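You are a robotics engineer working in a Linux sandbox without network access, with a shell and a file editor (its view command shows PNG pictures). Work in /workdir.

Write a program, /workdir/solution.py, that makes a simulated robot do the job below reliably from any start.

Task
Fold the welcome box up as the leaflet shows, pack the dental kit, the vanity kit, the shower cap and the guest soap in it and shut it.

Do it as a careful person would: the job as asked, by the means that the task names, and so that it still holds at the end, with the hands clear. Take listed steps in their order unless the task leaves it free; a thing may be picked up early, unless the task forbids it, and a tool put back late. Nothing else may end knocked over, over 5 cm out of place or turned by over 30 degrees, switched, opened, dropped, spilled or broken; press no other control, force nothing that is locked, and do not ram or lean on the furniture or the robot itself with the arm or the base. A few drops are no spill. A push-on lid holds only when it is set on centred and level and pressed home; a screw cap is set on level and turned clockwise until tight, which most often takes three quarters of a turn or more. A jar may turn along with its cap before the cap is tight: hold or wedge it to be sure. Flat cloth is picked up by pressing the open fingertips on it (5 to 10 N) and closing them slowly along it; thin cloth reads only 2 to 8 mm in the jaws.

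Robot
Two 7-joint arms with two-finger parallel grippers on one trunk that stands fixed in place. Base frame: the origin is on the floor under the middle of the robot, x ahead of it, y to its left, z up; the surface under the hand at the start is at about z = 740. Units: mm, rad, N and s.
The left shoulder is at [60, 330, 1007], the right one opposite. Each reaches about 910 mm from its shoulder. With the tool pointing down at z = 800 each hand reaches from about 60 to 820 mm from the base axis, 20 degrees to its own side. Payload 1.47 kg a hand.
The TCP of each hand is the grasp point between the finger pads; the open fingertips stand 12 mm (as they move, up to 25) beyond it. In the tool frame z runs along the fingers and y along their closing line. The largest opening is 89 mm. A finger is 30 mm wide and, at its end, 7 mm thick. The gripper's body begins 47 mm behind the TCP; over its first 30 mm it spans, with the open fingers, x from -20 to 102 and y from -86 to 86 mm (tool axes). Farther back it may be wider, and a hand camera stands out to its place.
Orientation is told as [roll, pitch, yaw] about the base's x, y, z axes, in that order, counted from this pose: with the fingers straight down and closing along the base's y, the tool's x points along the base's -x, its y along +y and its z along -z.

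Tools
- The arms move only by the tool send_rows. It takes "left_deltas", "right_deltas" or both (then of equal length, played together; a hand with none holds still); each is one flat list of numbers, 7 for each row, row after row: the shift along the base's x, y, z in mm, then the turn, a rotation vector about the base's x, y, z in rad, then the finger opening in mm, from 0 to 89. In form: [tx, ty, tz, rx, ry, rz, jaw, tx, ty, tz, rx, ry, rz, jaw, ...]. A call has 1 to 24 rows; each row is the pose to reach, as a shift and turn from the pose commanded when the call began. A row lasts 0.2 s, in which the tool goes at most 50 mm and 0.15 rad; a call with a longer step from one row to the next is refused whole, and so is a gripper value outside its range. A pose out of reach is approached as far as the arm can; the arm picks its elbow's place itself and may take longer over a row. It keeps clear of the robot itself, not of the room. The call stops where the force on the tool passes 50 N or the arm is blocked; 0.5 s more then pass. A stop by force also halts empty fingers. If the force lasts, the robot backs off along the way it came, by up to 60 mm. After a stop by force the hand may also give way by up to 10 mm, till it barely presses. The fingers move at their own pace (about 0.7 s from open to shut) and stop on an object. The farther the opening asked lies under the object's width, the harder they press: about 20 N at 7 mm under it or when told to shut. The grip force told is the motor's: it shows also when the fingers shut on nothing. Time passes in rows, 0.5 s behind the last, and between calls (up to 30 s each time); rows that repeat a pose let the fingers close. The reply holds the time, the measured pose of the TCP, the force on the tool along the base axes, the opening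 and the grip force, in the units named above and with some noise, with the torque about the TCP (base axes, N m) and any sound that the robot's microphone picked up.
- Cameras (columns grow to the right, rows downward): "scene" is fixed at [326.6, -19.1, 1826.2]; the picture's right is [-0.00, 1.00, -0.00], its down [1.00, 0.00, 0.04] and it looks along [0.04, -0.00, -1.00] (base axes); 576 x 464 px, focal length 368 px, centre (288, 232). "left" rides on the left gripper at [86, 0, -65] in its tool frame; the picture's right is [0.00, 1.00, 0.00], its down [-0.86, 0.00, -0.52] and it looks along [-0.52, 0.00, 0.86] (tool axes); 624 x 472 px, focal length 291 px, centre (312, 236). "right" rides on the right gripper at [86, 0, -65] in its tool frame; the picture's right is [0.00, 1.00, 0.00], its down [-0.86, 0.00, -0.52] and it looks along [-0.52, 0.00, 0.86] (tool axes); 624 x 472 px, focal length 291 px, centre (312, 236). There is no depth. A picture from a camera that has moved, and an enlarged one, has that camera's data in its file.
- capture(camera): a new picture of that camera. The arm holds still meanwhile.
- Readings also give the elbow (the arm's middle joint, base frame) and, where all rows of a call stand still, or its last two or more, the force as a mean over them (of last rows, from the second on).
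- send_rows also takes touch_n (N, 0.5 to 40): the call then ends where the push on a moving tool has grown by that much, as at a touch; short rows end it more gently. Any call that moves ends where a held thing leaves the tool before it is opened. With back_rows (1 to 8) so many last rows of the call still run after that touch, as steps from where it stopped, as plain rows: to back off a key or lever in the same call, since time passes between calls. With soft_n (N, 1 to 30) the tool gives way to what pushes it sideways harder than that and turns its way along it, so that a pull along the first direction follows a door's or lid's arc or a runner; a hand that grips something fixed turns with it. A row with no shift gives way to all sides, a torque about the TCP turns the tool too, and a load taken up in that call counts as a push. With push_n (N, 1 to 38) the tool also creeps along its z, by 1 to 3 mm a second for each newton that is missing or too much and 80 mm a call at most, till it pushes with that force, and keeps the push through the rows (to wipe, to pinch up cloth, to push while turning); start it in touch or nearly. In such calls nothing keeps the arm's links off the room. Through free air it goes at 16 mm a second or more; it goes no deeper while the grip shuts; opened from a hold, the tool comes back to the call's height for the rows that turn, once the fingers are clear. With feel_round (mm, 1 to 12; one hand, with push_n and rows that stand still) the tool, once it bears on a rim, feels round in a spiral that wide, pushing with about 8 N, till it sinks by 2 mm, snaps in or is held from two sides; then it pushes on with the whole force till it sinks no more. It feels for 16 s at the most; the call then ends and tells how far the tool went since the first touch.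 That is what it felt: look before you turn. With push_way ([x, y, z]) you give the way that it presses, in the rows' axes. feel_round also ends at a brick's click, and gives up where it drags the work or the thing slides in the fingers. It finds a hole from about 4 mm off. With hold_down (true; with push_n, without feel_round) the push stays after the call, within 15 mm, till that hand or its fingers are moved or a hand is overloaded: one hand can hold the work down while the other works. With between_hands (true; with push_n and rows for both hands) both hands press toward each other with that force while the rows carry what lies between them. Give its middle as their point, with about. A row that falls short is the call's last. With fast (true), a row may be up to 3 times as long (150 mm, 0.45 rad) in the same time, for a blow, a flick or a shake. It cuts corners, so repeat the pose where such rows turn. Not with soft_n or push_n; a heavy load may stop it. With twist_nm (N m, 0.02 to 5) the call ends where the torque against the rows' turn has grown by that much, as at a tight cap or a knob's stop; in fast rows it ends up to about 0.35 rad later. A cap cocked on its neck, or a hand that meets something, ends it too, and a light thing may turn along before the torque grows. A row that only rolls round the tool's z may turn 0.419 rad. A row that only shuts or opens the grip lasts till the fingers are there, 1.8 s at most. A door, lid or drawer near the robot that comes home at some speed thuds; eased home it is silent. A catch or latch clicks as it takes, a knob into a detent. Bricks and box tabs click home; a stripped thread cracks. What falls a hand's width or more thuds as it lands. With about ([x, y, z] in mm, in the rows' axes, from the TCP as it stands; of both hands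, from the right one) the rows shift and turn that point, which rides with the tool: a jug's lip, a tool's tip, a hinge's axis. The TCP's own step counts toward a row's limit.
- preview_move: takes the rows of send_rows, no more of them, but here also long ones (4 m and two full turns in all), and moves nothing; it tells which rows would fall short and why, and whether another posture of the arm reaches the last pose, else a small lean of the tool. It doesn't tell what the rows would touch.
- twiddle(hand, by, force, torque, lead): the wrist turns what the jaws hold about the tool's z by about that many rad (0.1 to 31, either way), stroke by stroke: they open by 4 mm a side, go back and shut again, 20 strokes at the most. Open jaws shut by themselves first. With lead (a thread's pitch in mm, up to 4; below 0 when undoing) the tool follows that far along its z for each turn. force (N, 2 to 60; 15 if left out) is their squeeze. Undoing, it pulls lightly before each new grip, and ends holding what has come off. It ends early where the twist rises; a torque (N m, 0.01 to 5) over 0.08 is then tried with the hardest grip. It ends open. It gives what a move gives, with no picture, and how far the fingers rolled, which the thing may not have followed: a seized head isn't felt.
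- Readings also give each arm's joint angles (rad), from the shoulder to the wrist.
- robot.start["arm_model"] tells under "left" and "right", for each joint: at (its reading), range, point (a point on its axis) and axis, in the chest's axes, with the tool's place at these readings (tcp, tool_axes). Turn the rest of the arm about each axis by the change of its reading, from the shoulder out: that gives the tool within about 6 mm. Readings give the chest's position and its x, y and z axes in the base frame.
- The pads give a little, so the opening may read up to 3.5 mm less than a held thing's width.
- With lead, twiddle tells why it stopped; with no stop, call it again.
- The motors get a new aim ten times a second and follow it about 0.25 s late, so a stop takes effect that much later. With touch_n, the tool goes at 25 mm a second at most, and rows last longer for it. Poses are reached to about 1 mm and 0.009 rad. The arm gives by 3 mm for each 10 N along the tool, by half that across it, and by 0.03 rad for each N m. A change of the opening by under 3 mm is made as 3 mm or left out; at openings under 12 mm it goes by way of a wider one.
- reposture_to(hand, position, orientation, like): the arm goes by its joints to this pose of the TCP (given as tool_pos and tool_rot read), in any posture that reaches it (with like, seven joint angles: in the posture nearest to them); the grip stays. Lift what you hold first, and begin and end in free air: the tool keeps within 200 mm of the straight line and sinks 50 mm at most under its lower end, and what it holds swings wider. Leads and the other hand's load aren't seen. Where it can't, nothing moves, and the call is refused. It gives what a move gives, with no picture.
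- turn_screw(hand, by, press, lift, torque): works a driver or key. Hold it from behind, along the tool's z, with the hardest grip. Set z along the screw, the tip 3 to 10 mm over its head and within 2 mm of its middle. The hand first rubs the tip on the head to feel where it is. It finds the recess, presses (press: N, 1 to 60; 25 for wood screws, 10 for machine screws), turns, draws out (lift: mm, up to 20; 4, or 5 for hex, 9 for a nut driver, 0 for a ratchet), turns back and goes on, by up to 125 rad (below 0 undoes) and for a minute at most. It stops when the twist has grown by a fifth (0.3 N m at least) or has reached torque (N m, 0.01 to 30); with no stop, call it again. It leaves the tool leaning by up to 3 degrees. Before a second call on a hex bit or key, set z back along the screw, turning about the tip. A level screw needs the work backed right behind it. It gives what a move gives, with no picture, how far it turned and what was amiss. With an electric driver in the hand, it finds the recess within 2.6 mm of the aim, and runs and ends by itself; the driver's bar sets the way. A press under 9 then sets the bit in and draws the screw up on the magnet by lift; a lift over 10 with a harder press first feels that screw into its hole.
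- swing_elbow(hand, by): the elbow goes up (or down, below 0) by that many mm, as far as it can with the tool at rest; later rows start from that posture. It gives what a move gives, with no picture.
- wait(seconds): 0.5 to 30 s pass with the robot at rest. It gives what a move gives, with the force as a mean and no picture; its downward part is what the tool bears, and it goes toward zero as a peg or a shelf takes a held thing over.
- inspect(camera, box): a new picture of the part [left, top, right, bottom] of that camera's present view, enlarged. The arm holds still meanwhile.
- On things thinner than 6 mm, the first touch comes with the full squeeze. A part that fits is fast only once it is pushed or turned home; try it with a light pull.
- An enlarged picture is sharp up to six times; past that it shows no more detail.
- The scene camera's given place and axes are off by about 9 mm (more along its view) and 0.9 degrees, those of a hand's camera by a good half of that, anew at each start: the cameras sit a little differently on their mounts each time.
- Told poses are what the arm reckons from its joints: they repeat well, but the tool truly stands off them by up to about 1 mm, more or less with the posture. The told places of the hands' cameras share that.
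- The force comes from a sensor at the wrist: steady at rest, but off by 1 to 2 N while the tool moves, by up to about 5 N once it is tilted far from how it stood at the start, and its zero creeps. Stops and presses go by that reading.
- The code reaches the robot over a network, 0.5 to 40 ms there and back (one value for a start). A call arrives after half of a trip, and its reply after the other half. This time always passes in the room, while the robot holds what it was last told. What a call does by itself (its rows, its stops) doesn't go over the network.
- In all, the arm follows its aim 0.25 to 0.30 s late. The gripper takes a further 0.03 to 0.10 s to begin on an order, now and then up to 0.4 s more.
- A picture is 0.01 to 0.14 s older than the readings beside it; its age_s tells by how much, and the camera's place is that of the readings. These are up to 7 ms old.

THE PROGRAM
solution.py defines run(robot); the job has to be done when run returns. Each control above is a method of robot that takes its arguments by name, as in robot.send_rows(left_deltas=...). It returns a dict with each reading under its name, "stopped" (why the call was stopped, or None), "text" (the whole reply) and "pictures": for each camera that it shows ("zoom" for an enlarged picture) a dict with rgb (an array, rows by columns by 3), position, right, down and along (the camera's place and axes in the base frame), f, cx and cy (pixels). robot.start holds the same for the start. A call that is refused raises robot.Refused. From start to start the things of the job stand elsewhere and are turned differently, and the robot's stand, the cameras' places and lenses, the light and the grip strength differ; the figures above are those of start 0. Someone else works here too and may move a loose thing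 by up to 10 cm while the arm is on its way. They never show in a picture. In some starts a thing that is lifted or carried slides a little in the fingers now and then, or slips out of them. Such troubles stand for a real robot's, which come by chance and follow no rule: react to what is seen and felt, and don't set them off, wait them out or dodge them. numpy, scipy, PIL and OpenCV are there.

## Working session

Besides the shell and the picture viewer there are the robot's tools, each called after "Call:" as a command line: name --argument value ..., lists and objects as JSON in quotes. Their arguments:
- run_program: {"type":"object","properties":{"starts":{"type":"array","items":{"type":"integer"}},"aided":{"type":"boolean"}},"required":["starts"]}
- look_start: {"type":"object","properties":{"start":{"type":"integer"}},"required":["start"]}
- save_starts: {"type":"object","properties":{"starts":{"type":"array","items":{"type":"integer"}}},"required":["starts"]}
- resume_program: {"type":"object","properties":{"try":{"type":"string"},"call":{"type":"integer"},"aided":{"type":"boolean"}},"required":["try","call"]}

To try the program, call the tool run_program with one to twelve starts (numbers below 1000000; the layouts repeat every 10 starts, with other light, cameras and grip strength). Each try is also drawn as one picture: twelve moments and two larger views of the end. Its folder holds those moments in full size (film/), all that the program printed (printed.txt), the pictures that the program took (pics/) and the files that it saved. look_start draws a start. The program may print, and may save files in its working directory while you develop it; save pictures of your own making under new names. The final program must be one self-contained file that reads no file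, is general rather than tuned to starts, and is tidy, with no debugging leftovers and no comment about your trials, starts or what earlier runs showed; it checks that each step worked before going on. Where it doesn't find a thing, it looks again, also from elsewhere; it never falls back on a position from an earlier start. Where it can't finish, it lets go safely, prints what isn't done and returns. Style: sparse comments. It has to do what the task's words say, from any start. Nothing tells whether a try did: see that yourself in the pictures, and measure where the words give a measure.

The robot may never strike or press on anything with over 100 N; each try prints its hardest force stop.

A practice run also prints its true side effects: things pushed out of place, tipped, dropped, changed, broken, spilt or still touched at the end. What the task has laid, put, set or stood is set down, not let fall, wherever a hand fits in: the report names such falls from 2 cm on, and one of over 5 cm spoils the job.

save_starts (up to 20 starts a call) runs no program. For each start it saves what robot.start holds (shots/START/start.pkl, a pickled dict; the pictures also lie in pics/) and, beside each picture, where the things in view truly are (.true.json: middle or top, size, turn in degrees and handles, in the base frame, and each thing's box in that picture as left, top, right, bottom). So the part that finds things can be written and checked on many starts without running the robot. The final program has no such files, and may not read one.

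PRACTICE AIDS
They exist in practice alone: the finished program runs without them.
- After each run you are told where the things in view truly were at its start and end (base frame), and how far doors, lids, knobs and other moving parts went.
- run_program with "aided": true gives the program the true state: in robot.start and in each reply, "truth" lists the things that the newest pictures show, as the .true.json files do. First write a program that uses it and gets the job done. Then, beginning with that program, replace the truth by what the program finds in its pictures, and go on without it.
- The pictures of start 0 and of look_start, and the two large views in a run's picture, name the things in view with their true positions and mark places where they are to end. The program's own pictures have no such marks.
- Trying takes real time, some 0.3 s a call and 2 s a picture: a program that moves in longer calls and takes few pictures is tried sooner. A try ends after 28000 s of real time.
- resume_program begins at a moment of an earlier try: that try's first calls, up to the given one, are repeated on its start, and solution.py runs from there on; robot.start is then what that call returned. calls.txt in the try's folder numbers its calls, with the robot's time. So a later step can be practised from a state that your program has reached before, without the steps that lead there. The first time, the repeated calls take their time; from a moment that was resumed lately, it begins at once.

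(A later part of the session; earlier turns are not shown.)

```bash
cd /workdir && wc -l src/*.py && cat src/e_job.py
```

```text
  201 src/a_geometry.py
  301 src/b_vision.py
  191 src/c_arms.py
  167 src/d_poses.py
  751 src/e_job.py
   81 src/z_debug.py
 1692 total

# ---------------------------------------------------------------- the job

SIDES, EARS, WINGS = ([name for name in FLAT if name.endswith(kind)] for kind in ('side', 'ear', 'wing'))
LID = ['back', 'lid', 'flap']
LID_STATES = ((36, 0, 54), (49, 42, 56), (87, 83, 93), (88, 94, 86))  # open, sprung open, tucked in, shut
PLACE = {'x': 30, 'y': 30, 'yaw': 10}
HAND_MOUNT = (5, 5, 10, 0.6, 0.6, 0.6, 0.5, 2)
SCENE_MOUNT = (10, 10, 15, 1, 1, 1, 0.5, 1)

# X, Y and height in the box; the front strip stays free for the flap
PACKING = {
    'dental kit': (0, 38, 2),
    'vanity kit': (32, -14, 2),
    'shower cap': (32, -14, 20),
    'guest soap': (-45, -14, 2),
}


def require(condition, problem):
    if not condition:
        raise Trouble(problem)


def hand_for(y):
    return LEFT if y > 0 else RIGHT


def around(place, reach):
    return place['x'] - reach, place['x'] + reach, place['y'] - reach, place['y'] + reach


def freedom(box):
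    return {**PLACE, **{name: 5 if box[name] > 12 else 1.5 for name in FLAT}}


def place_box(views, guesses):
    """The guess that fits the views best, moved to where it fits, and how well it does."""
    fits = [(guess, *fit_box(views, guess, freedom(guess), reaches=(25, 14, 8, 5, 3, 2.5))) for guess in guesses]
    guess, box, share = max(fits, key=lambda fit: fit[2])
    return {**guess, **{key: box[key] for key in PLACE}}, share


class Job:
    def __init__(self, robot):
        self.arms = Arms(robot)
        self.eyes = Eyes(self.arms)
        self.box = {**FLAT, 'x': 550.0, 'y': 0.0, 'yaw': 0.0}
        self.edge, self.edge_slope = None, 0.0
        self.items, self.held = {}, {}
        self.holder = None

    @property
    def B(self):
        return frame_of(self.box)

    # ------------------------------------------------------------ looking

    def lookout(self, hand):
        x = np.clip(self.box['x'] + 30, 420, 560)
        return BENCH.aim(hand, (250, x, 210), roll=90, lean=20, jaw=89)

    def stand_back(self, *hands):
        for hand in hands:
            if hand == self.holder:
                self.holder = None
                self.arms.lift(hand)
        self.arms.travel({hand: self.lookout(hand) for hand in hands})
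        for hand in hands:
            self.arms.unwind(hand)

    def look_from(self, hand, pose, height=860):
        try:
            self.arms.travel({hand: pose}, height)
        except Trouble:
            pass  # a picture from short of the aim serves as well
        return self.eyes.capture(hand)

    def survey(self):
        """Find the blank and the table's edge, and calibrate the cameras on the blank's outline."""
        arms, eyes = self.arms, self.eyes
        aside = {hand: upright(hand, (400, -s * 480, 1040), -155) for hand, s in SIGN.items()}
        arms.travel(aside)
        scene = eyes.capture('scene')
        self.box = search_box(scene, self.box, range(0, 360, 5))
        close = eyes.close_up(self.box)
        self.box, share = fit_box([close], self.box, PLACE)
        require(share > 0.3, 'the blank was not found')

        x, y, _ = self.B.point(0, 50, 0)
        views, edge_views = [], [scene]
        for hand, s in SIGN.items():
            out = np.clip(-s * y, -20, 200)
            for ahead, sideways, height, roll in ((min(x - 40, 580), out + 60, 970, -180),
                                                  (min(x + 20, 560), out + 120, 980, 0),
                                                  (430, 280, 1000, 0),
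                                                  (min(x, 580), out + 190, 950, 90)):
                views.append(self.look_from(hand, upright(hand, (ahead, -s * sideways, height), roll)))
                edge_views += views[-1:] * (roll >= 0)
            self.stand_back(hand)

        box, _ = fit_box(views, self.box, PLACE, reaches=(30, 20, 12))
        mounts = {(hand, i): spread for hand in SIGN for i, spread in enumerate(HAND_MOUNT)}
        state, share = fit_box(views, {**box, **eyes.mounts}, {**PLACE, **mounts}, reaches=(20, 14, 8, 5, 3, 2.5))
        require(share > 0.8, "the hand cameras' pictures of the blank disagree")
        mounts = {('scene', i): spread for i, spread in enumerate(SCENE_MOUNT)}
        state, share = fit_box([close], state, mounts, reaches=(40, 25, 14, 8, 5, 3, 2.5))
        require(share > 0.7, 'the blank moved during the survey')
        eyes.mounts.update({key: state[key] for key in eyes.mounts})
        self.box = {key: state[key] for key in self.box}

        self.edge, self.edge_slope, clarity = find_edge(edge_views, self.box)
        require(clarity > 0.25, "the table's edge was not found")
        for name in ITEMS:
            found = (find_item(view, name, self.table()) for view in [scene] + views)
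            self.items[name] = next(filter(None, found), None)

    def table(self):
        return self.edge, self.edge + 490, -580, 580

    def observe(self, *hands, folds=()):
        """Update the box's place and folds; the named folds are searched over their whole range."""
        guesses = [{**self.box, **dict(zip(LID, state))} for state in LID_STATES] if 'lid' in folds else [self.box]
        views = [self.eyes.close_up(guesses[0])] + [self.eyes.capture(hand) for hand in hands]
        box, share = place_box(views, guesses)
        if share < 0.6:
            scene = self.eyes.capture('scene')
            guesses = [search_box(scene, guess, guess['yaw'] + np.arange(-45, 46, 5)) for guess in guesses]
            views[0] = self.eyes.close_up(guesses[0])
            box, share = max((box, share), place_box(views, guesses), key=lambda fit: fit[1])
        free = freedom(box)
        for name in folds:
            expected = box[name]
            box[name] = min([expected, *range(0, 121, 10)],
                            key=lambda a: mismatch(views, {**box, name: a}) + 4 * abs(a - expected))
        box, share = fit_box(views, box, {**free, **{name: 8 for name in folds}})
        require(share > 0.4, 'the box was not found')
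        self.box.update({key: box[key] for key in (*PLACE, *folds)})
        return box

    def approach(self, hand, pose):
        """Go to a pose above the box, and make sure from there that the box has not been moved."""
        before = dict(self.box)
        self.arms.travel({hand: pose}, 850)
        self.observe(OTHER[hand])
        require(is_near(self.B, frame_of(before), 6, 3), 'the box has been moved')
        self.box = before

    # ------------------------------------------------------------ items

    def locate(self, name):
        """Where an item lies; a lost one is looked for from the scene camera and then from both hands."""
        if not self.items[name]:
            self.stand_back(LEFT, RIGHT)
            self.items[name] = find_item(self.eyes.capture('scene'), name, self.table())
        for hand, s in SIGN.items():
            if not self.items[name]:
                views = (self.look_from(hand, upright(hand, (x, -s * y, 1000), 90))
                         for x, y in ((420, 400), (640, 400), (640, 160), (420, 160), (470, 20)))
                self.items[name] = next(filter(None, (find_item(view, name, self.table()) for view in views)), None)
                self.stand_back(hand)
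        require(self.items[name], f'the {name} was not found')
        return self.items[name]

    def in_box(self, item, margin=0):
        X, Y, _ = self.B.local(vec(item['x'], item['y'], TABLE))
        return abs(X) < 96 + margin and abs(Y) < 70 + margin

    def examine(self, hand, name):
        """Look at an item from above, and from all round unless it plainly lies flat on the table."""
        item = self.items[name]
        near = self.in_box(item, 90)
        above = item_grip(hand, name, {**item, 'z': 100 if near else 60})
        self.arms.travel({hand: moved(above, jaw=89)})
        views = [self.eyes.capture(hand)]
        seen = find_item(views[0], name, around(item, 120))
        if near or not seen or seen['share'] < 0.9:
            views += [self.look_from(hand, upright(hand, (item['x'], item['y'], 890), roll)) for roll in (-25, 45, 115)]
            seen = find_tumbled(views, name, around(item, 120))
        self.items[name] = seen
        return seen and np.hypot(seen['x'] - item['x'], seen['y'] - item['y']) < 25

    def take(self, hand, name, attempt):
        """Close the hand on an item; later attempts open it less and shift it along the item."""
        arms, item = self.arms, self.items[name]
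        grip = item_grip(hand, name, item)
        inside, width = self.in_box(item), grip[2] + 5
        shift = off_the_wall(self.B, name, item) + (0, 0, 0, 15, -15)[attempt % 5] * grip[1][:, 0]
        grip = moved(grip, shift + 3 * inside * UP)
< truncated lines 238-487 >
...ages[0]})
            arms.go(RIGHT, *stages[1:], front_roll(B, 0, 31, 20, 42), least=2)
            return
        arms.travel({RIGHT: front_tip(B, -193, 15)}, 840)
        require(not arms.go(RIGHT, front_tip(B, -189, -14), front_tip(B, -175, -14), touch_n=6),
                'the finger did not get under the inner wall')
        arms.go(RIGHT, *[front_tip(B, -61.5 - 107 * cos(a), 107 * sin(a) - 14) for a in range(0, 51, 10)],
                *[front_tip(B, -69.5 - r * cos(a) - sin(a), 1 + r * sin(a) - cos(a))
                  for a, r in ((60, 88), (70, 86), (80, 84), (90, 84))])
        self.box['front'] = 47
        arms.go(RIGHT, front_roll(B, -70, 30, 26, 20), front_roll(B, -50, 30, 22, 42),
                *[front_roll(B, a, 31, 20, 42) for a in (-30, -15, 0)], least=2)
        self.box.update(top=55, inner=25)

    def squeeze_front(self):
        """The tabs drag on the floor; rocking the shut hand lifts them over it."""
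        arms = self.arms
        for pitch, jaw in [(0, 8), (0, 2)] + [(7, 2), (-1, 2)] * 5:
            gap = min(arms.width(RIGHT), 14)
            pose = front_tip(self.B, gap - 71.5, 10 + gap * sin(pitch), pitch, gap, back=0)
            arms.go(RIGHT, moved(pose, jaw=jaw), least=4)
            if pitch <= 0 and jaw == 2 and arms.width(RIGHT) < 8:
                self.box.update({'front': 90, 'top': 85, 'inner': 95, 'right side': 90})
                return

    def fold_front(self):
        """Raise the front wall, roll the inner wall over the ears and squeeze it home."""
        arms = self.arms
        if self.box['front'] > 78:
            return
        if not is_near(self.B, front_station(self.edge), 18, 10):
            self.slide_to(RIGHT, front_station(self.edge))
            self.stand_back(RIGHT)
            self.observe(LEFT, RIGHT)
        self.hold_side()
        self.observe(RIGHT)
        B = self.B
        self.raise_front()
        for stage in ((15, 32, 18), (30, 33, 14), (45, 35, 8), (60, 36, 3)):
            arms.go(RIGHT, front_roll(B, *stage), least=2)
        for Z, jaw in ((17, 25), (10, 21)):
            arms.go(RIGHT, front_tip(B, jaw - 71.5, Z, 0, jaw, back=0), least=2)
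        self.squeeze_front()
        arms.go(RIGHT, moved(front_tip(B, -63.5, 12, 0, 8, back=0), jaw=25), least=3)
        arms.lift(RIGHT)
        arms.grip(LEFT, 30)
        arms.lift(LEFT, 75)
        self.stand_back(LEFT, RIGHT)
        self.observe(LEFT, RIGHT, folds=['front'])
        require(self.box['front'] > 78, 'the front wall did not stay folded')

    def grip_front(self, grip):
        """The left hand takes the front wall and slides the box to where the lid is within reach."""
        arms, B, goal = self.arms, self.B, lid_station(self.edge)
        self.approach(LEFT, grip(B, 50, 32))
        arms.go(LEFT, grip(B, 0, 32), moved(grip(B), jaw=32))
        require(4.5 < arms.grip(LEFT, 0) < 9, 'the front wall was not gripped')
        arms.go(LEFT, grip(goal), step=10, least=3, carrying=True)
        self.box.update(x=goal.origin[0], y=goal.origin[1], yaw=goal.yaw)

    def lock_tabs(self):
        """Press the front wall's top until both tabs have clicked into the floor."""
        arms, B = self.arms, self.B
        for X, force in ((10, 25), (52, 36), (-52, 36)):
            self.approach(RIGHT, B.aim(RIGHT, (X, -67.5, 62), roll=90))
            require(arms.go(RIGHT, B.aim(RIGHT, (X, -67.5, 48), roll=90), step=2, touch_n=3),
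                    "the front wall's top was not felt")
            arms.bear_down(RIGHT, 10, keep=False)
            arms.bear_down(RIGHT, force, keep=False)
            arms.lift(RIGHT, 30)
            if arms.clicks >= 2:
                break
        self.stand_back(RIGHT)
        self.box.update(top=90, inner=90)
        self.observe(LEFT, RIGHT)
        if arms.clicks < 2:
            self.grip_front(wall_grip)  # the pinch brings the tabs over their slots for the next try
            raise Trouble('the tabs did not click')

    def lift_lid(self):
        """Tip the tray to get a hand around the right wing, and set it back with the lid half raised."""
        arms, B = self.arms, self.B

        def tipped(a):
            return B.hinged((0, -70.5, 0), (a, 0, 0))

        arms.go(LEFT, *[wall_grip(tipped(a)) for a in range(5, 26, 5)], carrying=True)
        L = tipped(25).lid(0)
        arms.go(RIGHT, lid_grip(L, RIGHT, 182, 60), lid_grip(L, RIGHT, 107, 60), moved(lid_grip(L, RIGHT, 107), jaw=60))
        require(0.8 < arms.grip(RIGHT, 0) < 3.5, 'the wing was not gripped')
        shares = np.arange(1, 7) / 6
        arms.move({LEFT: [wall_grip(tipped(25 * (1 - t))) for t in shares],
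                   RIGHT: [lid_grip(tipped(25 * (1 - t)).lid(45 * t), RIGHT, 107) for t in shares]}, carrying=True)

    def raise_lid(self):
        """Ends with the lid upright in the right hand."""
        self.grip_front(wall_grip)
        arms, B, rest = self.arms, self.B, self.box['back']
        if rest < 20:
            self.lift_lid()
            arms.go(RIGHT, *[lid_grip(B.lid(a), RIGHT, 107) for a in np.linspace(52, 90, 6)], carrying=True)
            arms.grip(RIGHT, 14)
            arms.go(RIGHT, moved(lid_grip(B.lid(90), RIGHT, 64.5), jaw=14))
            require(0.8 < arms.grip(RIGHT, 0) < 3.5, 'the lid was not gripped')
        else:
            L = B.lid(rest)
            arms.go(RIGHT, lid_grip(L, RIGHT, 182, 50), lid_grip(L, RIGHT, 64.5, 50))
            require(0.8 < arms.grip(RIGHT, 0) < 12, 'the lid was not gripped')
            arms.go(RIGHT, *[lid_grip(B.lid(a), RIGHT, 64.5) for a in np.linspace(rest, 90, 8)], carrying=True)
        arms.grip(LEFT, 30)
        arms.lift(LEFT)

    def fold_flap(self, L):
        """The flap is bent only lightly: its spring is what keeps the box shut."""
        self.arms.go(LEFT, flap_push(L, 60, 95, 30), flap_push(L, 0, 70, 12), flap_push(L, 0, gap=12),
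                     *[flap_push(L, a) for a in (0, 15, 30, 45, 60, 75, 90, 100, 112)])
        self.arms.go(LEFT, flap_push(L, 90), flap_push(L, 70, gap=40))

    def fold_wings(self, L):
        """Each wing is bent while the other hand pinches the lid; a long pinch would overfold the left one."""
        arms = self.arms

        def approach(hand):
            return wing_push(L, hand, 0, 90, gap=12), wing_push(L, hand, 0, 32, gap=12)

        def bend(hand, jaw):
            return ([wing_push(L, hand, a) for a in (0, 34, 68, 101, 135)]
                    + [wing_hold(L, hand, 34, 52), wing_hold(L, hand, jaw)])

        arms.go(LEFT, (L.point(-200, 130, 110), *arms.goal[LEFT][1:]), *approach(LEFT), *bend(LEFT, 22))
        require(arms.width(LEFT) < 25, 'the left wing was not folded')
        arms.grip(RIGHT, 40)
        arms.go(RIGHT, lid_grip(L, RIGHT, 182, 40), *approach(RIGHT))
        arms.move({LEFT: [lid_grip(L, LEFT, 44)] * 9 + [wing_hold(L, LEFT, 22)],
                   RIGHT: [approach(RIGHT)[1], *bend(RIGHT, 18)]})
        require(arms.width(RIGHT) < 21, 'the right wing was not folded')
        arms.wait(6)

    def lid_is_folded(self):
        return self.box['back'] > 20 and self.box['flap'] > 30 and min(self.box[name] for name in WINGS) > 84

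    def fold_lid(self):
        if self.lid_is_folded():
            return
        self.raise_lid()
        arms, B = self.arms, self.B
        self.box['back'] = 36
        if self.box['flap'] <= 30:
            self.fold_flap(B.lid(90))
            self.box['flap'] = 54
        self.fold_wings(B.lid(90))
        self.box.update(dict.fromkeys(WINGS, 93))
        arms.move({hand: [wing_hold(B.lid(a), hand, arms.goal[hand][2]) for a in (80, 70, 60, 50, 42)]
                   + [wing_hold(B.lid(42), hand, jaw, 54) for jaw in (30, 40, 50, 60)]
                   + [wing_hold(B.lid(42), hand, 60, 170)] for hand in SIGN})
        self.stand_back(LEFT, RIGHT)
        self.observe(LEFT, RIGHT, folds=['back', 'flap', *WINGS])
        require(self.lid_is_folded(), 'a fold of the lid did not hold')

    # ------------------------------------------------------------ shutting

    def leave_front(self):
        arms, B = self.arms, self.B
        arms.grip(LEFT, 18)
        arms.go(LEFT, corner_grip(B, 0, 18), corner_grip(B, 45, 18), B.aim(LEFT, (180, -85, 100), 90, 25, jaw=18),
                back_stop(B, 180, 60, 100))

    def bring_lid_over(self):
        """The right hand raises the lid while the left one holds the box, and brings it over until the wings are in."""
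        arms, B, rest = self.arms, self.B, min(self.box['back'], 70)
        start, arc = under_lid(B, rest - 7), lid_arc(B)
        arms.go(RIGHT, moved(start, B.way(110, 0, 60)), moved(start, B.way(90, 0, 0)), start,
                *[under_lid(B, a) for a in np.linspace(rest + 3, 80, 5)])
        arms.go(RIGHT, *arc[:5])
        self.leave_front()
        for i in range(5, len(arc)):
            if arms.go(RIGHT, arc[i], touch_n=12):
                arms.go(RIGHT, *arc[i - 1::-1])
                raise Trouble('the wings did not go into the box')

    def bring_lid_back(self):
        """A lid that has sprung open is pushed at its foot, against the right hand, or its wings meet the ears."""
        arms, B = self.arms, self.B
        self.leave_front()
        arms.go(RIGHT, front_stop(B, 20, 110), front_stop(B, 10, 15), front_stop(B, 0, 15))
        arms.go(LEFT, back_stop(B, 180, 75, 32), back_stop(B, 0, 75, 32))
        arms.go(LEFT, back_stop(B, 0, 2, 32), back_stop(B, 0, 0, 52), back_stop(B, 0, -8, 57),
                back_stop(B, 0, -40, 78), step=6)
        cradle = lid_arc(B)[-1]
        arms.go(RIGHT, front_stop(B, 25, 30), front_stop(B, 25, 140), self.lookout(RIGHT),
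                moved(cradle, B.way(100, 30, 60)), moved(cradle, B.way(0, -15, 30)), cradle)

    def tuck_flap(self):
        """With the left hand behind the box, bend the flap in and lower it; further in if it meets the wall."""
        arms, B = self.arms, self.B
        arms.go(LEFT, back_stop(B, -35, 40, 80), back_stop(B, -35, 10, 32))
        arms.go(LEFT, back_stop(B, -35, 0, 32), least=3)
        for flap in (110, 119, 128):
            arms.go(RIGHT, lid_cradle(B, 152, flap - 16), lid_cradle(B, 154, flap), least=2)
            if not arms.go(RIGHT, lid_cradle(B, 160, flap), lid_cradle(B, 164, flap - 4, 22), step=3, touch_n=4):
                break
        else:
            arms.go(LEFT, back_stop(B, -35, 60, 32), back_stop(B, 180, 60, 100))
            arms.go(RIGHT, *lid_arc(B)[::-1])
            raise Trouble('the flap did not go into the box')
        arms.go(RIGHT, *[lid_cradle(B, a, flap, 22) for a, flap in ((165, 80), (166, 50), (168, 30))])
        arms.go(LEFT, back_stop(B, -35, 15, 32), back_stop(B, 10, 15, 100))

    def press_lid(self):
        arms, B = self.arms, self.B
        arms.travel({LEFT: B.aim(LEFT, (15, -30, 80), roll=90, lean=12)})
        arms.go(LEFT, B.aim(LEFT, (15, -30, 53), roll=90, lean=12), step=4, touch_n=8)

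    def lid_is_down(self, angle):
        return self.box['back'] + self.box['lid'] > angle and self.box['flap'] > 70

    def shut(self):
        arms = self.arms
        self.observe(LEFT, RIGHT)
        if self.lid_is_down(160):
            self.press_lid()
        else:
            self.grip_front(corner_grip)
            if self.box['lid'] < 20:
                self.bring_lid_over()
            else:
                self.bring_lid_back()
            self.tuck_flap()
            self.press_lid()
            free = moved(arms.goal[RIGHT], 25 * UP)
            arms.go(RIGHT, free, moved(free, self.B.way(100, 0, 0)), least=2)
        arms.wait(8)  # the crease sets while it is held
        arms.go(LEFT, moved(arms.goal[LEFT], 17 * UP), least=4)
        self.stand_back(LEFT, RIGHT)
        self.observe(LEFT, RIGHT, folds=LID)
        require(self.lid_is_down(176), 'the lid did not stay shut')

    # ------------------------------------------------------------ the whole

    def draw_back(self, hand):
        """Put down what the hand holds, open it and withdraw it along the fingers."""
        arms = self.arms
        arms.sync(hand)
        P, Q, _ = arms.goal[hand]
        if hand in self.held:
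            self.items[self.held.pop(hand)] = {'x': P[0], 'y': P[1], 'z': 0, 'yaw': Frame(P, Q).yaw}
            if self.holds(hand):
                arms.go(hand, moved(arms.goal[hand], (TABLE + 25 - P[2]) * UP), step=4, touch_n=2.5)
        if P[2] < TABLE + 200:
            arms.grip(hand, min(arms.width(hand) + 16, 89))
            arms.go(hand, moved(arms.goal[hand], -80 * Q[:, 2]))
            arms.sync(hand)
        self.stand_back(hand)

    def pull_in(self, hand):
        """Free an arm that is at full stretch."""
        here = self.arms.goal[hand]
        self.arms.go(hand, moved(here, 20 * UP + 100 * unit(vec(60, -SIGN[hand] * 330, 1007) - here[0])))
        self.stand_back(hand)

    def swing_back(self, hand):
        require(self.arms.pose(hand)[0][2] > TABLE + 100, 'it is too low to swing away')
        self.arms.swing_to(hand, self.lookout(hand))

    def let_go(self):
        """Get both hands clear; one may have to wait for the other, or be at the end of a joint."""
        self.holder = None
        busy = [RIGHT, LEFT]
        for way in (self.draw_back, self.draw_back, self.stand_back, self.pull_in, self.swing_back):
            for hand in busy[:]:
                try:
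                    way(hand)
                    busy.remove(hand)
                except Trouble as trouble:
                    print(f'Drawing back the {hand} hand: {trouble}.')
        return not busy

    def steps(self):
        """Label, action, and the folds to look at afresh before it is tried again."""
        return [
            ('survey the table', self.survey, None),
            ('make room', self.clear_way, []),
            ('fold up the sides', self.fold_sides, SIDES),
            ('fold in the ears', self.fold_ears, EARS),
            ('fold the front wall', self.fold_front, ['front']),
            ('lock its tabs', self.lock_tabs, []),
            ('fold the back wall, wings and flap', self.fold_lid, ['back', 'flap', *WINGS]),
            *[(f'pack the {name}', lambda name=name: self.pack(name), []) for name in ITEMS],
            ('shut the box', self.shut, LID),
        ]

    def attempt(self, label, action, folds, tries=4):
        for i in range(tries):
            try:
                if i and folds is not None:
                    self.observe(LEFT, RIGHT, folds=folds)
                action()
                return True
            except Trouble as trouble:
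                print(f'Trying to {label}: {trouble}.')
                if not self.let_go():
                    break
        return False


def run(robot):
    job = Job(robot)
    steps = job.steps()
    for i, step in enumerate(steps):
        if not job.attempt(*step):
            print('Not done: ' + '; '.join(label for label, _, _ in steps[i:]) + '.')
            return
    print('The box is folded, packed and shut.')
```

```bash
cd /workdir && sed -n 180,440p src/e_job.py
```

```text
        self.items[name] = seen
        return seen and np.hypot(seen['x'] - item['x'], seen['y'] - item['y']) < 25

    def take(self, hand, name, attempt):
        """Close the hand on an item; later attempts open it less and shift it along the item."""
        arms, item = self.arms, self.items[name]
        grip = item_grip(hand, name, item)
        inside, width = self.in_box(item), grip[2] + 5
        shift = off_the_wall(self.B, name, item) + (0, 0, 0, 15, -15)[attempt % 5] * grip[1][:, 0]
        grip = moved(grip, shift + 3 * inside * UP)
        opening = width + (9 if inside else 24 if attempt < 2 else 12)
        arms.travel({hand: moved(grip, 55 * UP, opening)}, arms.goal[hand][0][2], least=2)
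        blocked = arms.go(hand, moved(grip, jaw=opening), step=5, touch_n=4)
        if not blocked and abs(arms.grip(hand, grip[2]) - width + 1) < 3.5:
            self.held[hand] = name
            return True
        arms.grip(hand, opening)
        arms.lift(hand, 60)
        return False

    def free_spot(self, name, wish, taken):
        """The place nearest to wish where an item is clear of the other items and of the map taken."""
        others = distance_map([item_faces(n, item, True)[0] for n, item in self.items.items() if item and n != name])
        room, points = np.minimum(taken, others), item_rim(name, wish)
        for shift in sorted(table_grid(-300, 300, -400, 400, 10, 0).reshape(-1, 3), key=np.linalg.norm):
            x, y, _ = (points + shift).T
            if (self.edge + 25 < x.min() and x.max() < self.edge + 440 and np.abs(y).max() < 500
                    and clearance(room, points + shift) > 40):
                return {'x': wish['x'] + shift[0], 'y': wish['y'] + shift[1], 'z': 0, 'yaw': wish['yaw']}
        raise Trouble(f'there is no room to set the {name} down')

    def lay_flat(self, hand, name):
        """Take an item that is held askew to the bare table, and let it settle there."""
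        P, Q, jaw = self.arms.goal[hand]
        item = self.items[name]
        wish = {'x': self.edge + 90, 'y': -SIGN[hand] * 270, 'z': 0, 'yaw': 90}
        spot = self.free_spot(name, wish, distance_map(box_faces(self.box, self.B.point(0, 0, 1000))))
        over, level, _ = item_grip(hand, name, {**spot, 'z': P[2] - TABLE + 40})
        normal = level @ Q.T @ item_frame(name, item).R[:, 2]
        turn = unit(np.cross(normal * np.copysign(1, normal[2]), UP)) * min(item_tilt(name, item), 35)
        self.carry(hand, (P + 70 * UP, Q, jaw), (over, level, jaw), (over, rot(turn) @ level, jaw))
        self.draw_back(hand)

    def pick(self, name):
        """Take an item across its width, lying level in the hand; returns that hand."""
        failures = 0
        for _ in range(10):
            hand = hand_for(self.locate(name)['y'])
            if not self.examine(hand, name):
                continue
            if not self.take(hand, name, failures):
                failures += 1
            elif item_tilt(name, self.items[name]) > 10:
                self.lay_flat(hand, name)
            else:
                return hand
        raise Trouble(f'the {name} could not be picked up')

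    def offset_in_hand(self, hand, name):
        """How far the held item has slid from where it was taken."""
        P, Q = self.arms.pose(hand)
        view = self.eyes.capture(hand)
        held = {'x': P[0], 'y': P[1], 'z': P[2] - TABLE - 8 - tip_length(ITEMS[name][1]),
                'yaw': np.degrees(np.arctan2(Q[1, 0], Q[0, 0]))}
        seen, share = fit_item([view], name, held, {'x': 8, 'y': 8, 'z': 3}, (14, 8, 5, 3))
        shift = vec(*[seen[key] - held[key] for key in 'xyz'])
        return Q[:, 0] * (shift @ Q[:, 0]) + UP * shift[2] if share > 0.5 else np.zeros(3)

    def holds(self, hand):
        return self.arms.width(hand) > self.arms.goal[hand][2] + 0.5

    def carry(self, hand, *poses, **options):
        self.arms.go(hand, *poses, **{'step': 35, **options}, carrying=True)
        require(self.holds(hand), f'the {self.held[hand]} slipped out')

    def set_down(self, hand, name, place):
        """Carry the held item at its present height to place, and lower it until it rests."""
        arms = self.arms
        P, Q, _ = arms.goal[hand]
        goal = item_grip(hand, name, place, split_turn(hand, Q)[1])
        height = (P[2] - goal[0][2]) * UP
        self.carry(hand, moved(goal, height))
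        offset = self.offset_in_hand(hand, name)
        goal = moved(goal, -offset * (1, 1, 0))
        self.carry(hand, moved(goal, height), moved(goal, (9 - min(offset[2], 0)) * UP), step=25)
        self.carry(hand, moved(goal, -5 * UP), step=1.5, touch_n=2.5)
        arms.grip(hand, ITEMS[name][1] + 7)
        del self.held[hand]
        arms.go(hand, moved(goal, height, arms.goal[hand][2]))
        self.items[name] = place

    def clear_way(self):
        """Set aside the items that lie where the blank or the hands will pass."""
        first = OTHER[hand_for(self.box['y'])]
        path = [self.B]
        for goal in (side_station(first, self.edge), side_station(OTHER[first], self.edge), front_station(self.edge)):
            while not is_near(path[-1], goal, 1, 1):
                path += slide_path(path[-1], next_stage(path[-1], goal, self.edge))
        swept = distance_map([B.world(panel[3]) for B in path for panel in PANELS.values()])
        for name in sorted(ITEMS, key=lambda name: -abs(self.locate(name)['y'])):
            if clearance(swept, item_rim(name, self.items[name])) <= 25:
                spot = self.free_spot(name, self.items[name], swept)
                hand = self.pick(name)
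                self.carry(hand, moved(self.arms.goal[hand], 28 * UP))
                self.set_down(hand, name, spot)
                self.stand_back(hand)

    def pack(self, name):
        arms = self.arms
        X, Y, Z = PACKING[name]
        hand = self.pick(name)

        def over(X, height):
            x, y, _ = self.B.point(X, Y, 0)
            return {'x': x, 'y': y, 'z': height, 'yaw': self.box['yaw']}

        here, beside = arms.goal[hand], item_grip(hand, name, over(SIGN[hand] * 200, 28), 90)
        if abs(self.B.local(here[0])[0]) > 170:
            self.carry(hand, moved(here, 28 * UP), beside)
        else:
            self.carry(hand, moved(here, 72 * UP), moved(beside, 44 * UP), beside)
        self.observe(OTHER[hand])
        self.carry(hand, item_grip(hand, name, over(SIGN[hand] * 200, 70), 90))
        place = over(X, Z)
        self.set_down(hand, name, place)

        arms.go(hand, moved(arms.goal[hand], 30 * UP, 89))
        seen = self.items[name] = find_item(self.eyes.capture(hand), name, around(place, 60), Z)
        self.stand_back(hand)
        require(seen and seen['share'] > 0.5 and self.in_box(seen), f'the {name} does not lie in the box')
        X, Y, _ = self.B.local(item_faces(name, seen, True)[0]).T
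        require(np.abs(X).max() < 87 and -50 < Y.min(), f'the {name} lies in the way of the lid')

    # ------------------------------------------------------------ holding the blank

    def press(self, hand, pose):
        arms = self.arms
        if self.holder:
            self.stand_back(self.holder)
        arms.travel({hand: moved(pose, 8 * UP)})
        touched = arms.go(hand, moved(pose, -7 * UP), touch_n=3)
        require(touched and abs(arms.pose(hand)[0][2] - pose[0][2]) < 5, "the box's floor was not felt")
        arms.bear_down(hand, 15)
        self.holder = hand

    def drag(self, hand, path):
        arms, B = self.arms, self.B
        P, Q, jaw = arms.goal[hand]
        rows = [(F.world(B.local(P)), F.R @ B.R.T @ Q, jaw) for F in path]
        onward = unit(rows[-1][0] - ([(P,)] + rows)[-2][0])
        rows += [moved(rows[-1], 2 * onward), rows[-1]]
        end = ''
        while rows and not end:
            sunk = arms.goal[hand][0][2] - P[2]
            end = arms.send({hand: [moved(row, sunk * UP) for row in rows[:24]]},
                            push_n=15, push_way=[0, 0, -1], hold_down=True)
            rows = rows[24:]
        now = arms.goal[hand]
        turn = np.degrees(rotvec(now[1] @ Q.T)[2])
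        x, y, _ = now[0] + rot((0, 0, turn)) @ (B.origin - P)
        self.box.update(x=x, y=y, yaw=B.yaw + turn)
        if end:
            self.stand_back(hand)

    def slide_to(self, hand, goal):
        """Slide the blank by its floor, and keep it held down there."""
        arms = self.arms
        for _ in range(14):
            B = self.B
            stage = next_stage(B, goal, self.edge)
            hold = floor_hold(B, hand)
            if not all(-190 < split_turn(hand, floor_hold(F, hand)[1])[1] < 132 for F in [B] + slide_path(B, stage)):
                hold = floor_hold(B, hand, roll=-90)
            P, Q, _ = arms.goal[hand]
            if (self.holder != hand or np.linalg.norm(P - hold[0]) > 18
                    or np.linalg.norm(rotvec(Q @ hold[1].T)) > 0.4):
                self.press(hand, hold)
            elif is_near(B, goal, 5, 3):
                return
            else:
                self.drag(hand, slide_path(B, stage))
            expected = self.B.origin
            self.observe(OTHER[hand])
            if np.linalg.norm(self.B.origin - expected) > 35:
                self.stand_back(hand)
                self.clear_way()
        raise Trouble('the blank could not be slid into place')

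    # ------------------------------------------------------------ folding

    def fold_sides(self):
        first = OTHER[hand_for(self.box['y'])]
        for hand in (first, OTHER[first]):
            if self.box[f'{hand} side'] < 65:
                self.fold_side(hand)

    def fold_side(self, hand):
        """Get a finger under the side where it overhangs the table, and overbend it."""
        arms, name = self.arms, f'{hand} side'
        self.slide_to(OTHER[hand], side_station(hand, self.edge))
        B = self.B
        x, y, _ = B.point(SIGN[hand] * 136, -47, 0)
        Y = -62 + min(0, self.edge + self.edge_slope * y - 7 - x) / B.way(0, 1, 0)[0]
        Y += 20 * sin(side_pitch(B))
        overbend = np.linspace(75, 141 + side_pitch(B) / 4, 8)
        arms.travel({hand: side_tip(B, hand, 162, Y, 15)}, 820)
        require(not arms.go(hand, side_tip(B, hand, 157, Y, -18), touch_n=6), f'the finger did not get under the {name}')
        arms.go(hand, side_tip(B, hand, 146, Y, -18), *[side_push(B, hand, a, Y) for a in range(10, 71, 10)],
                *[side_push(B, hand, a, y) for a, y in zip(overbend, [Y / 2, -20] + [0] * 6)])
        arms.wait(8)
        arms.go(hand, *[side_push(B, hand, a) for a in (124, 107, 90)],
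                side_tip(B, hand, 115, 0, 45), side_tip(B, hand, 125, 0, 70))
        self.stand_back(hand)
        self.box[name] = 82
        self.observe(hand, folds=[name])
        require(self.box[name] >= 65, f'the {name} does not stand')

    def fold_ears(self):
        holder = self.holder or RIGHT
        self.slide_to(holder, front_station(self.edge))
        for hand in (OTHER[holder], holder):
            ends = [end for end in ('front', 'back') if self.box[f'{hand} {end} ear'] < 55]
            if ends:
                if self.holder != OTHER[hand]:
                    self.press(OTHER[hand], floor_hold(self.B, OTHER[hand], jaw=60, lean=11))
                    self.observe(hand)
                for end in ends:
                    self.fold_ear(hand, end)
                self.stand_back(hand)
        self.stand_back(self.holder)
        self.observe(LEFT, RIGHT, folds=EARS)
        require(min(self.box[name] for name in EARS) >= 55, 'an ear is not folded in')

    def fold_ear(self, hand, end):
        arms, B, e = self.arms, self.B, 1 if end == 'back' else -1
        arms.travel({hand: ear_push(B, hand, e, 0, 48, gap=16)}, 840)
        arms.go(hand, *[ear_push(B, hand, e, a, 48) for a in range(0, 46, 15)],
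                *[ear_push(B, hand, e, a) for a in np.linspace(60, 162, 8)])
        arms.wait(3)
        arms.go(hand, *[ear_push(B, hand, e, a) for a in (144, 126, 108, 90)],
                ear_push(B, hand, e, 80, gap=6), ear_push(B, hand, e, 80, gap=6, Z=70))
        self.box[f'{hand} {end} ear'] = 88

    def hold_side(self):
        """The left hand holds its side wall upright, as a stop for the front wall."""
        arms, B = self.arms, self.B
        self.approach(LEFT, B.aim(LEFT, (101, 25, 66), pitch=-12, jaw=44))
        arms.go(LEFT, B.aim(LEFT, (101, 15, 13), pitch=-12, jaw=44),
                moved(B.aim(LEFT, (96, 15, 10), lean=-1.5, pitch=-12), jaw=30))
        require(0.8 < arms.grip(LEFT, 0) < 3.5, 'the side wall was not gripped')
        arms.bear_down(LEFT, 12)
        self.box['left side'] = 90

    def raise_front(self):
        """Bring the front wall upright, with the inner wall lying level over the ears."""
        arms, B = self.arms, self.B
        if self.box['top'] > 30:
            stages = [B.aim(RIGHT, (26, -72 - r * cos(a), r * sin(a)), roll=90, pitch=50, jaw=70, offset=(0, 35))
                      for a, r in ((35, 55), (50, 42), (70, 42), (90, 42))]
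            arms.travel({RIGHT: stages[0]})
            arms.go(RIGHT, *stages[1:], front_roll(B, 0, 31, 20, 42), least=2)
```

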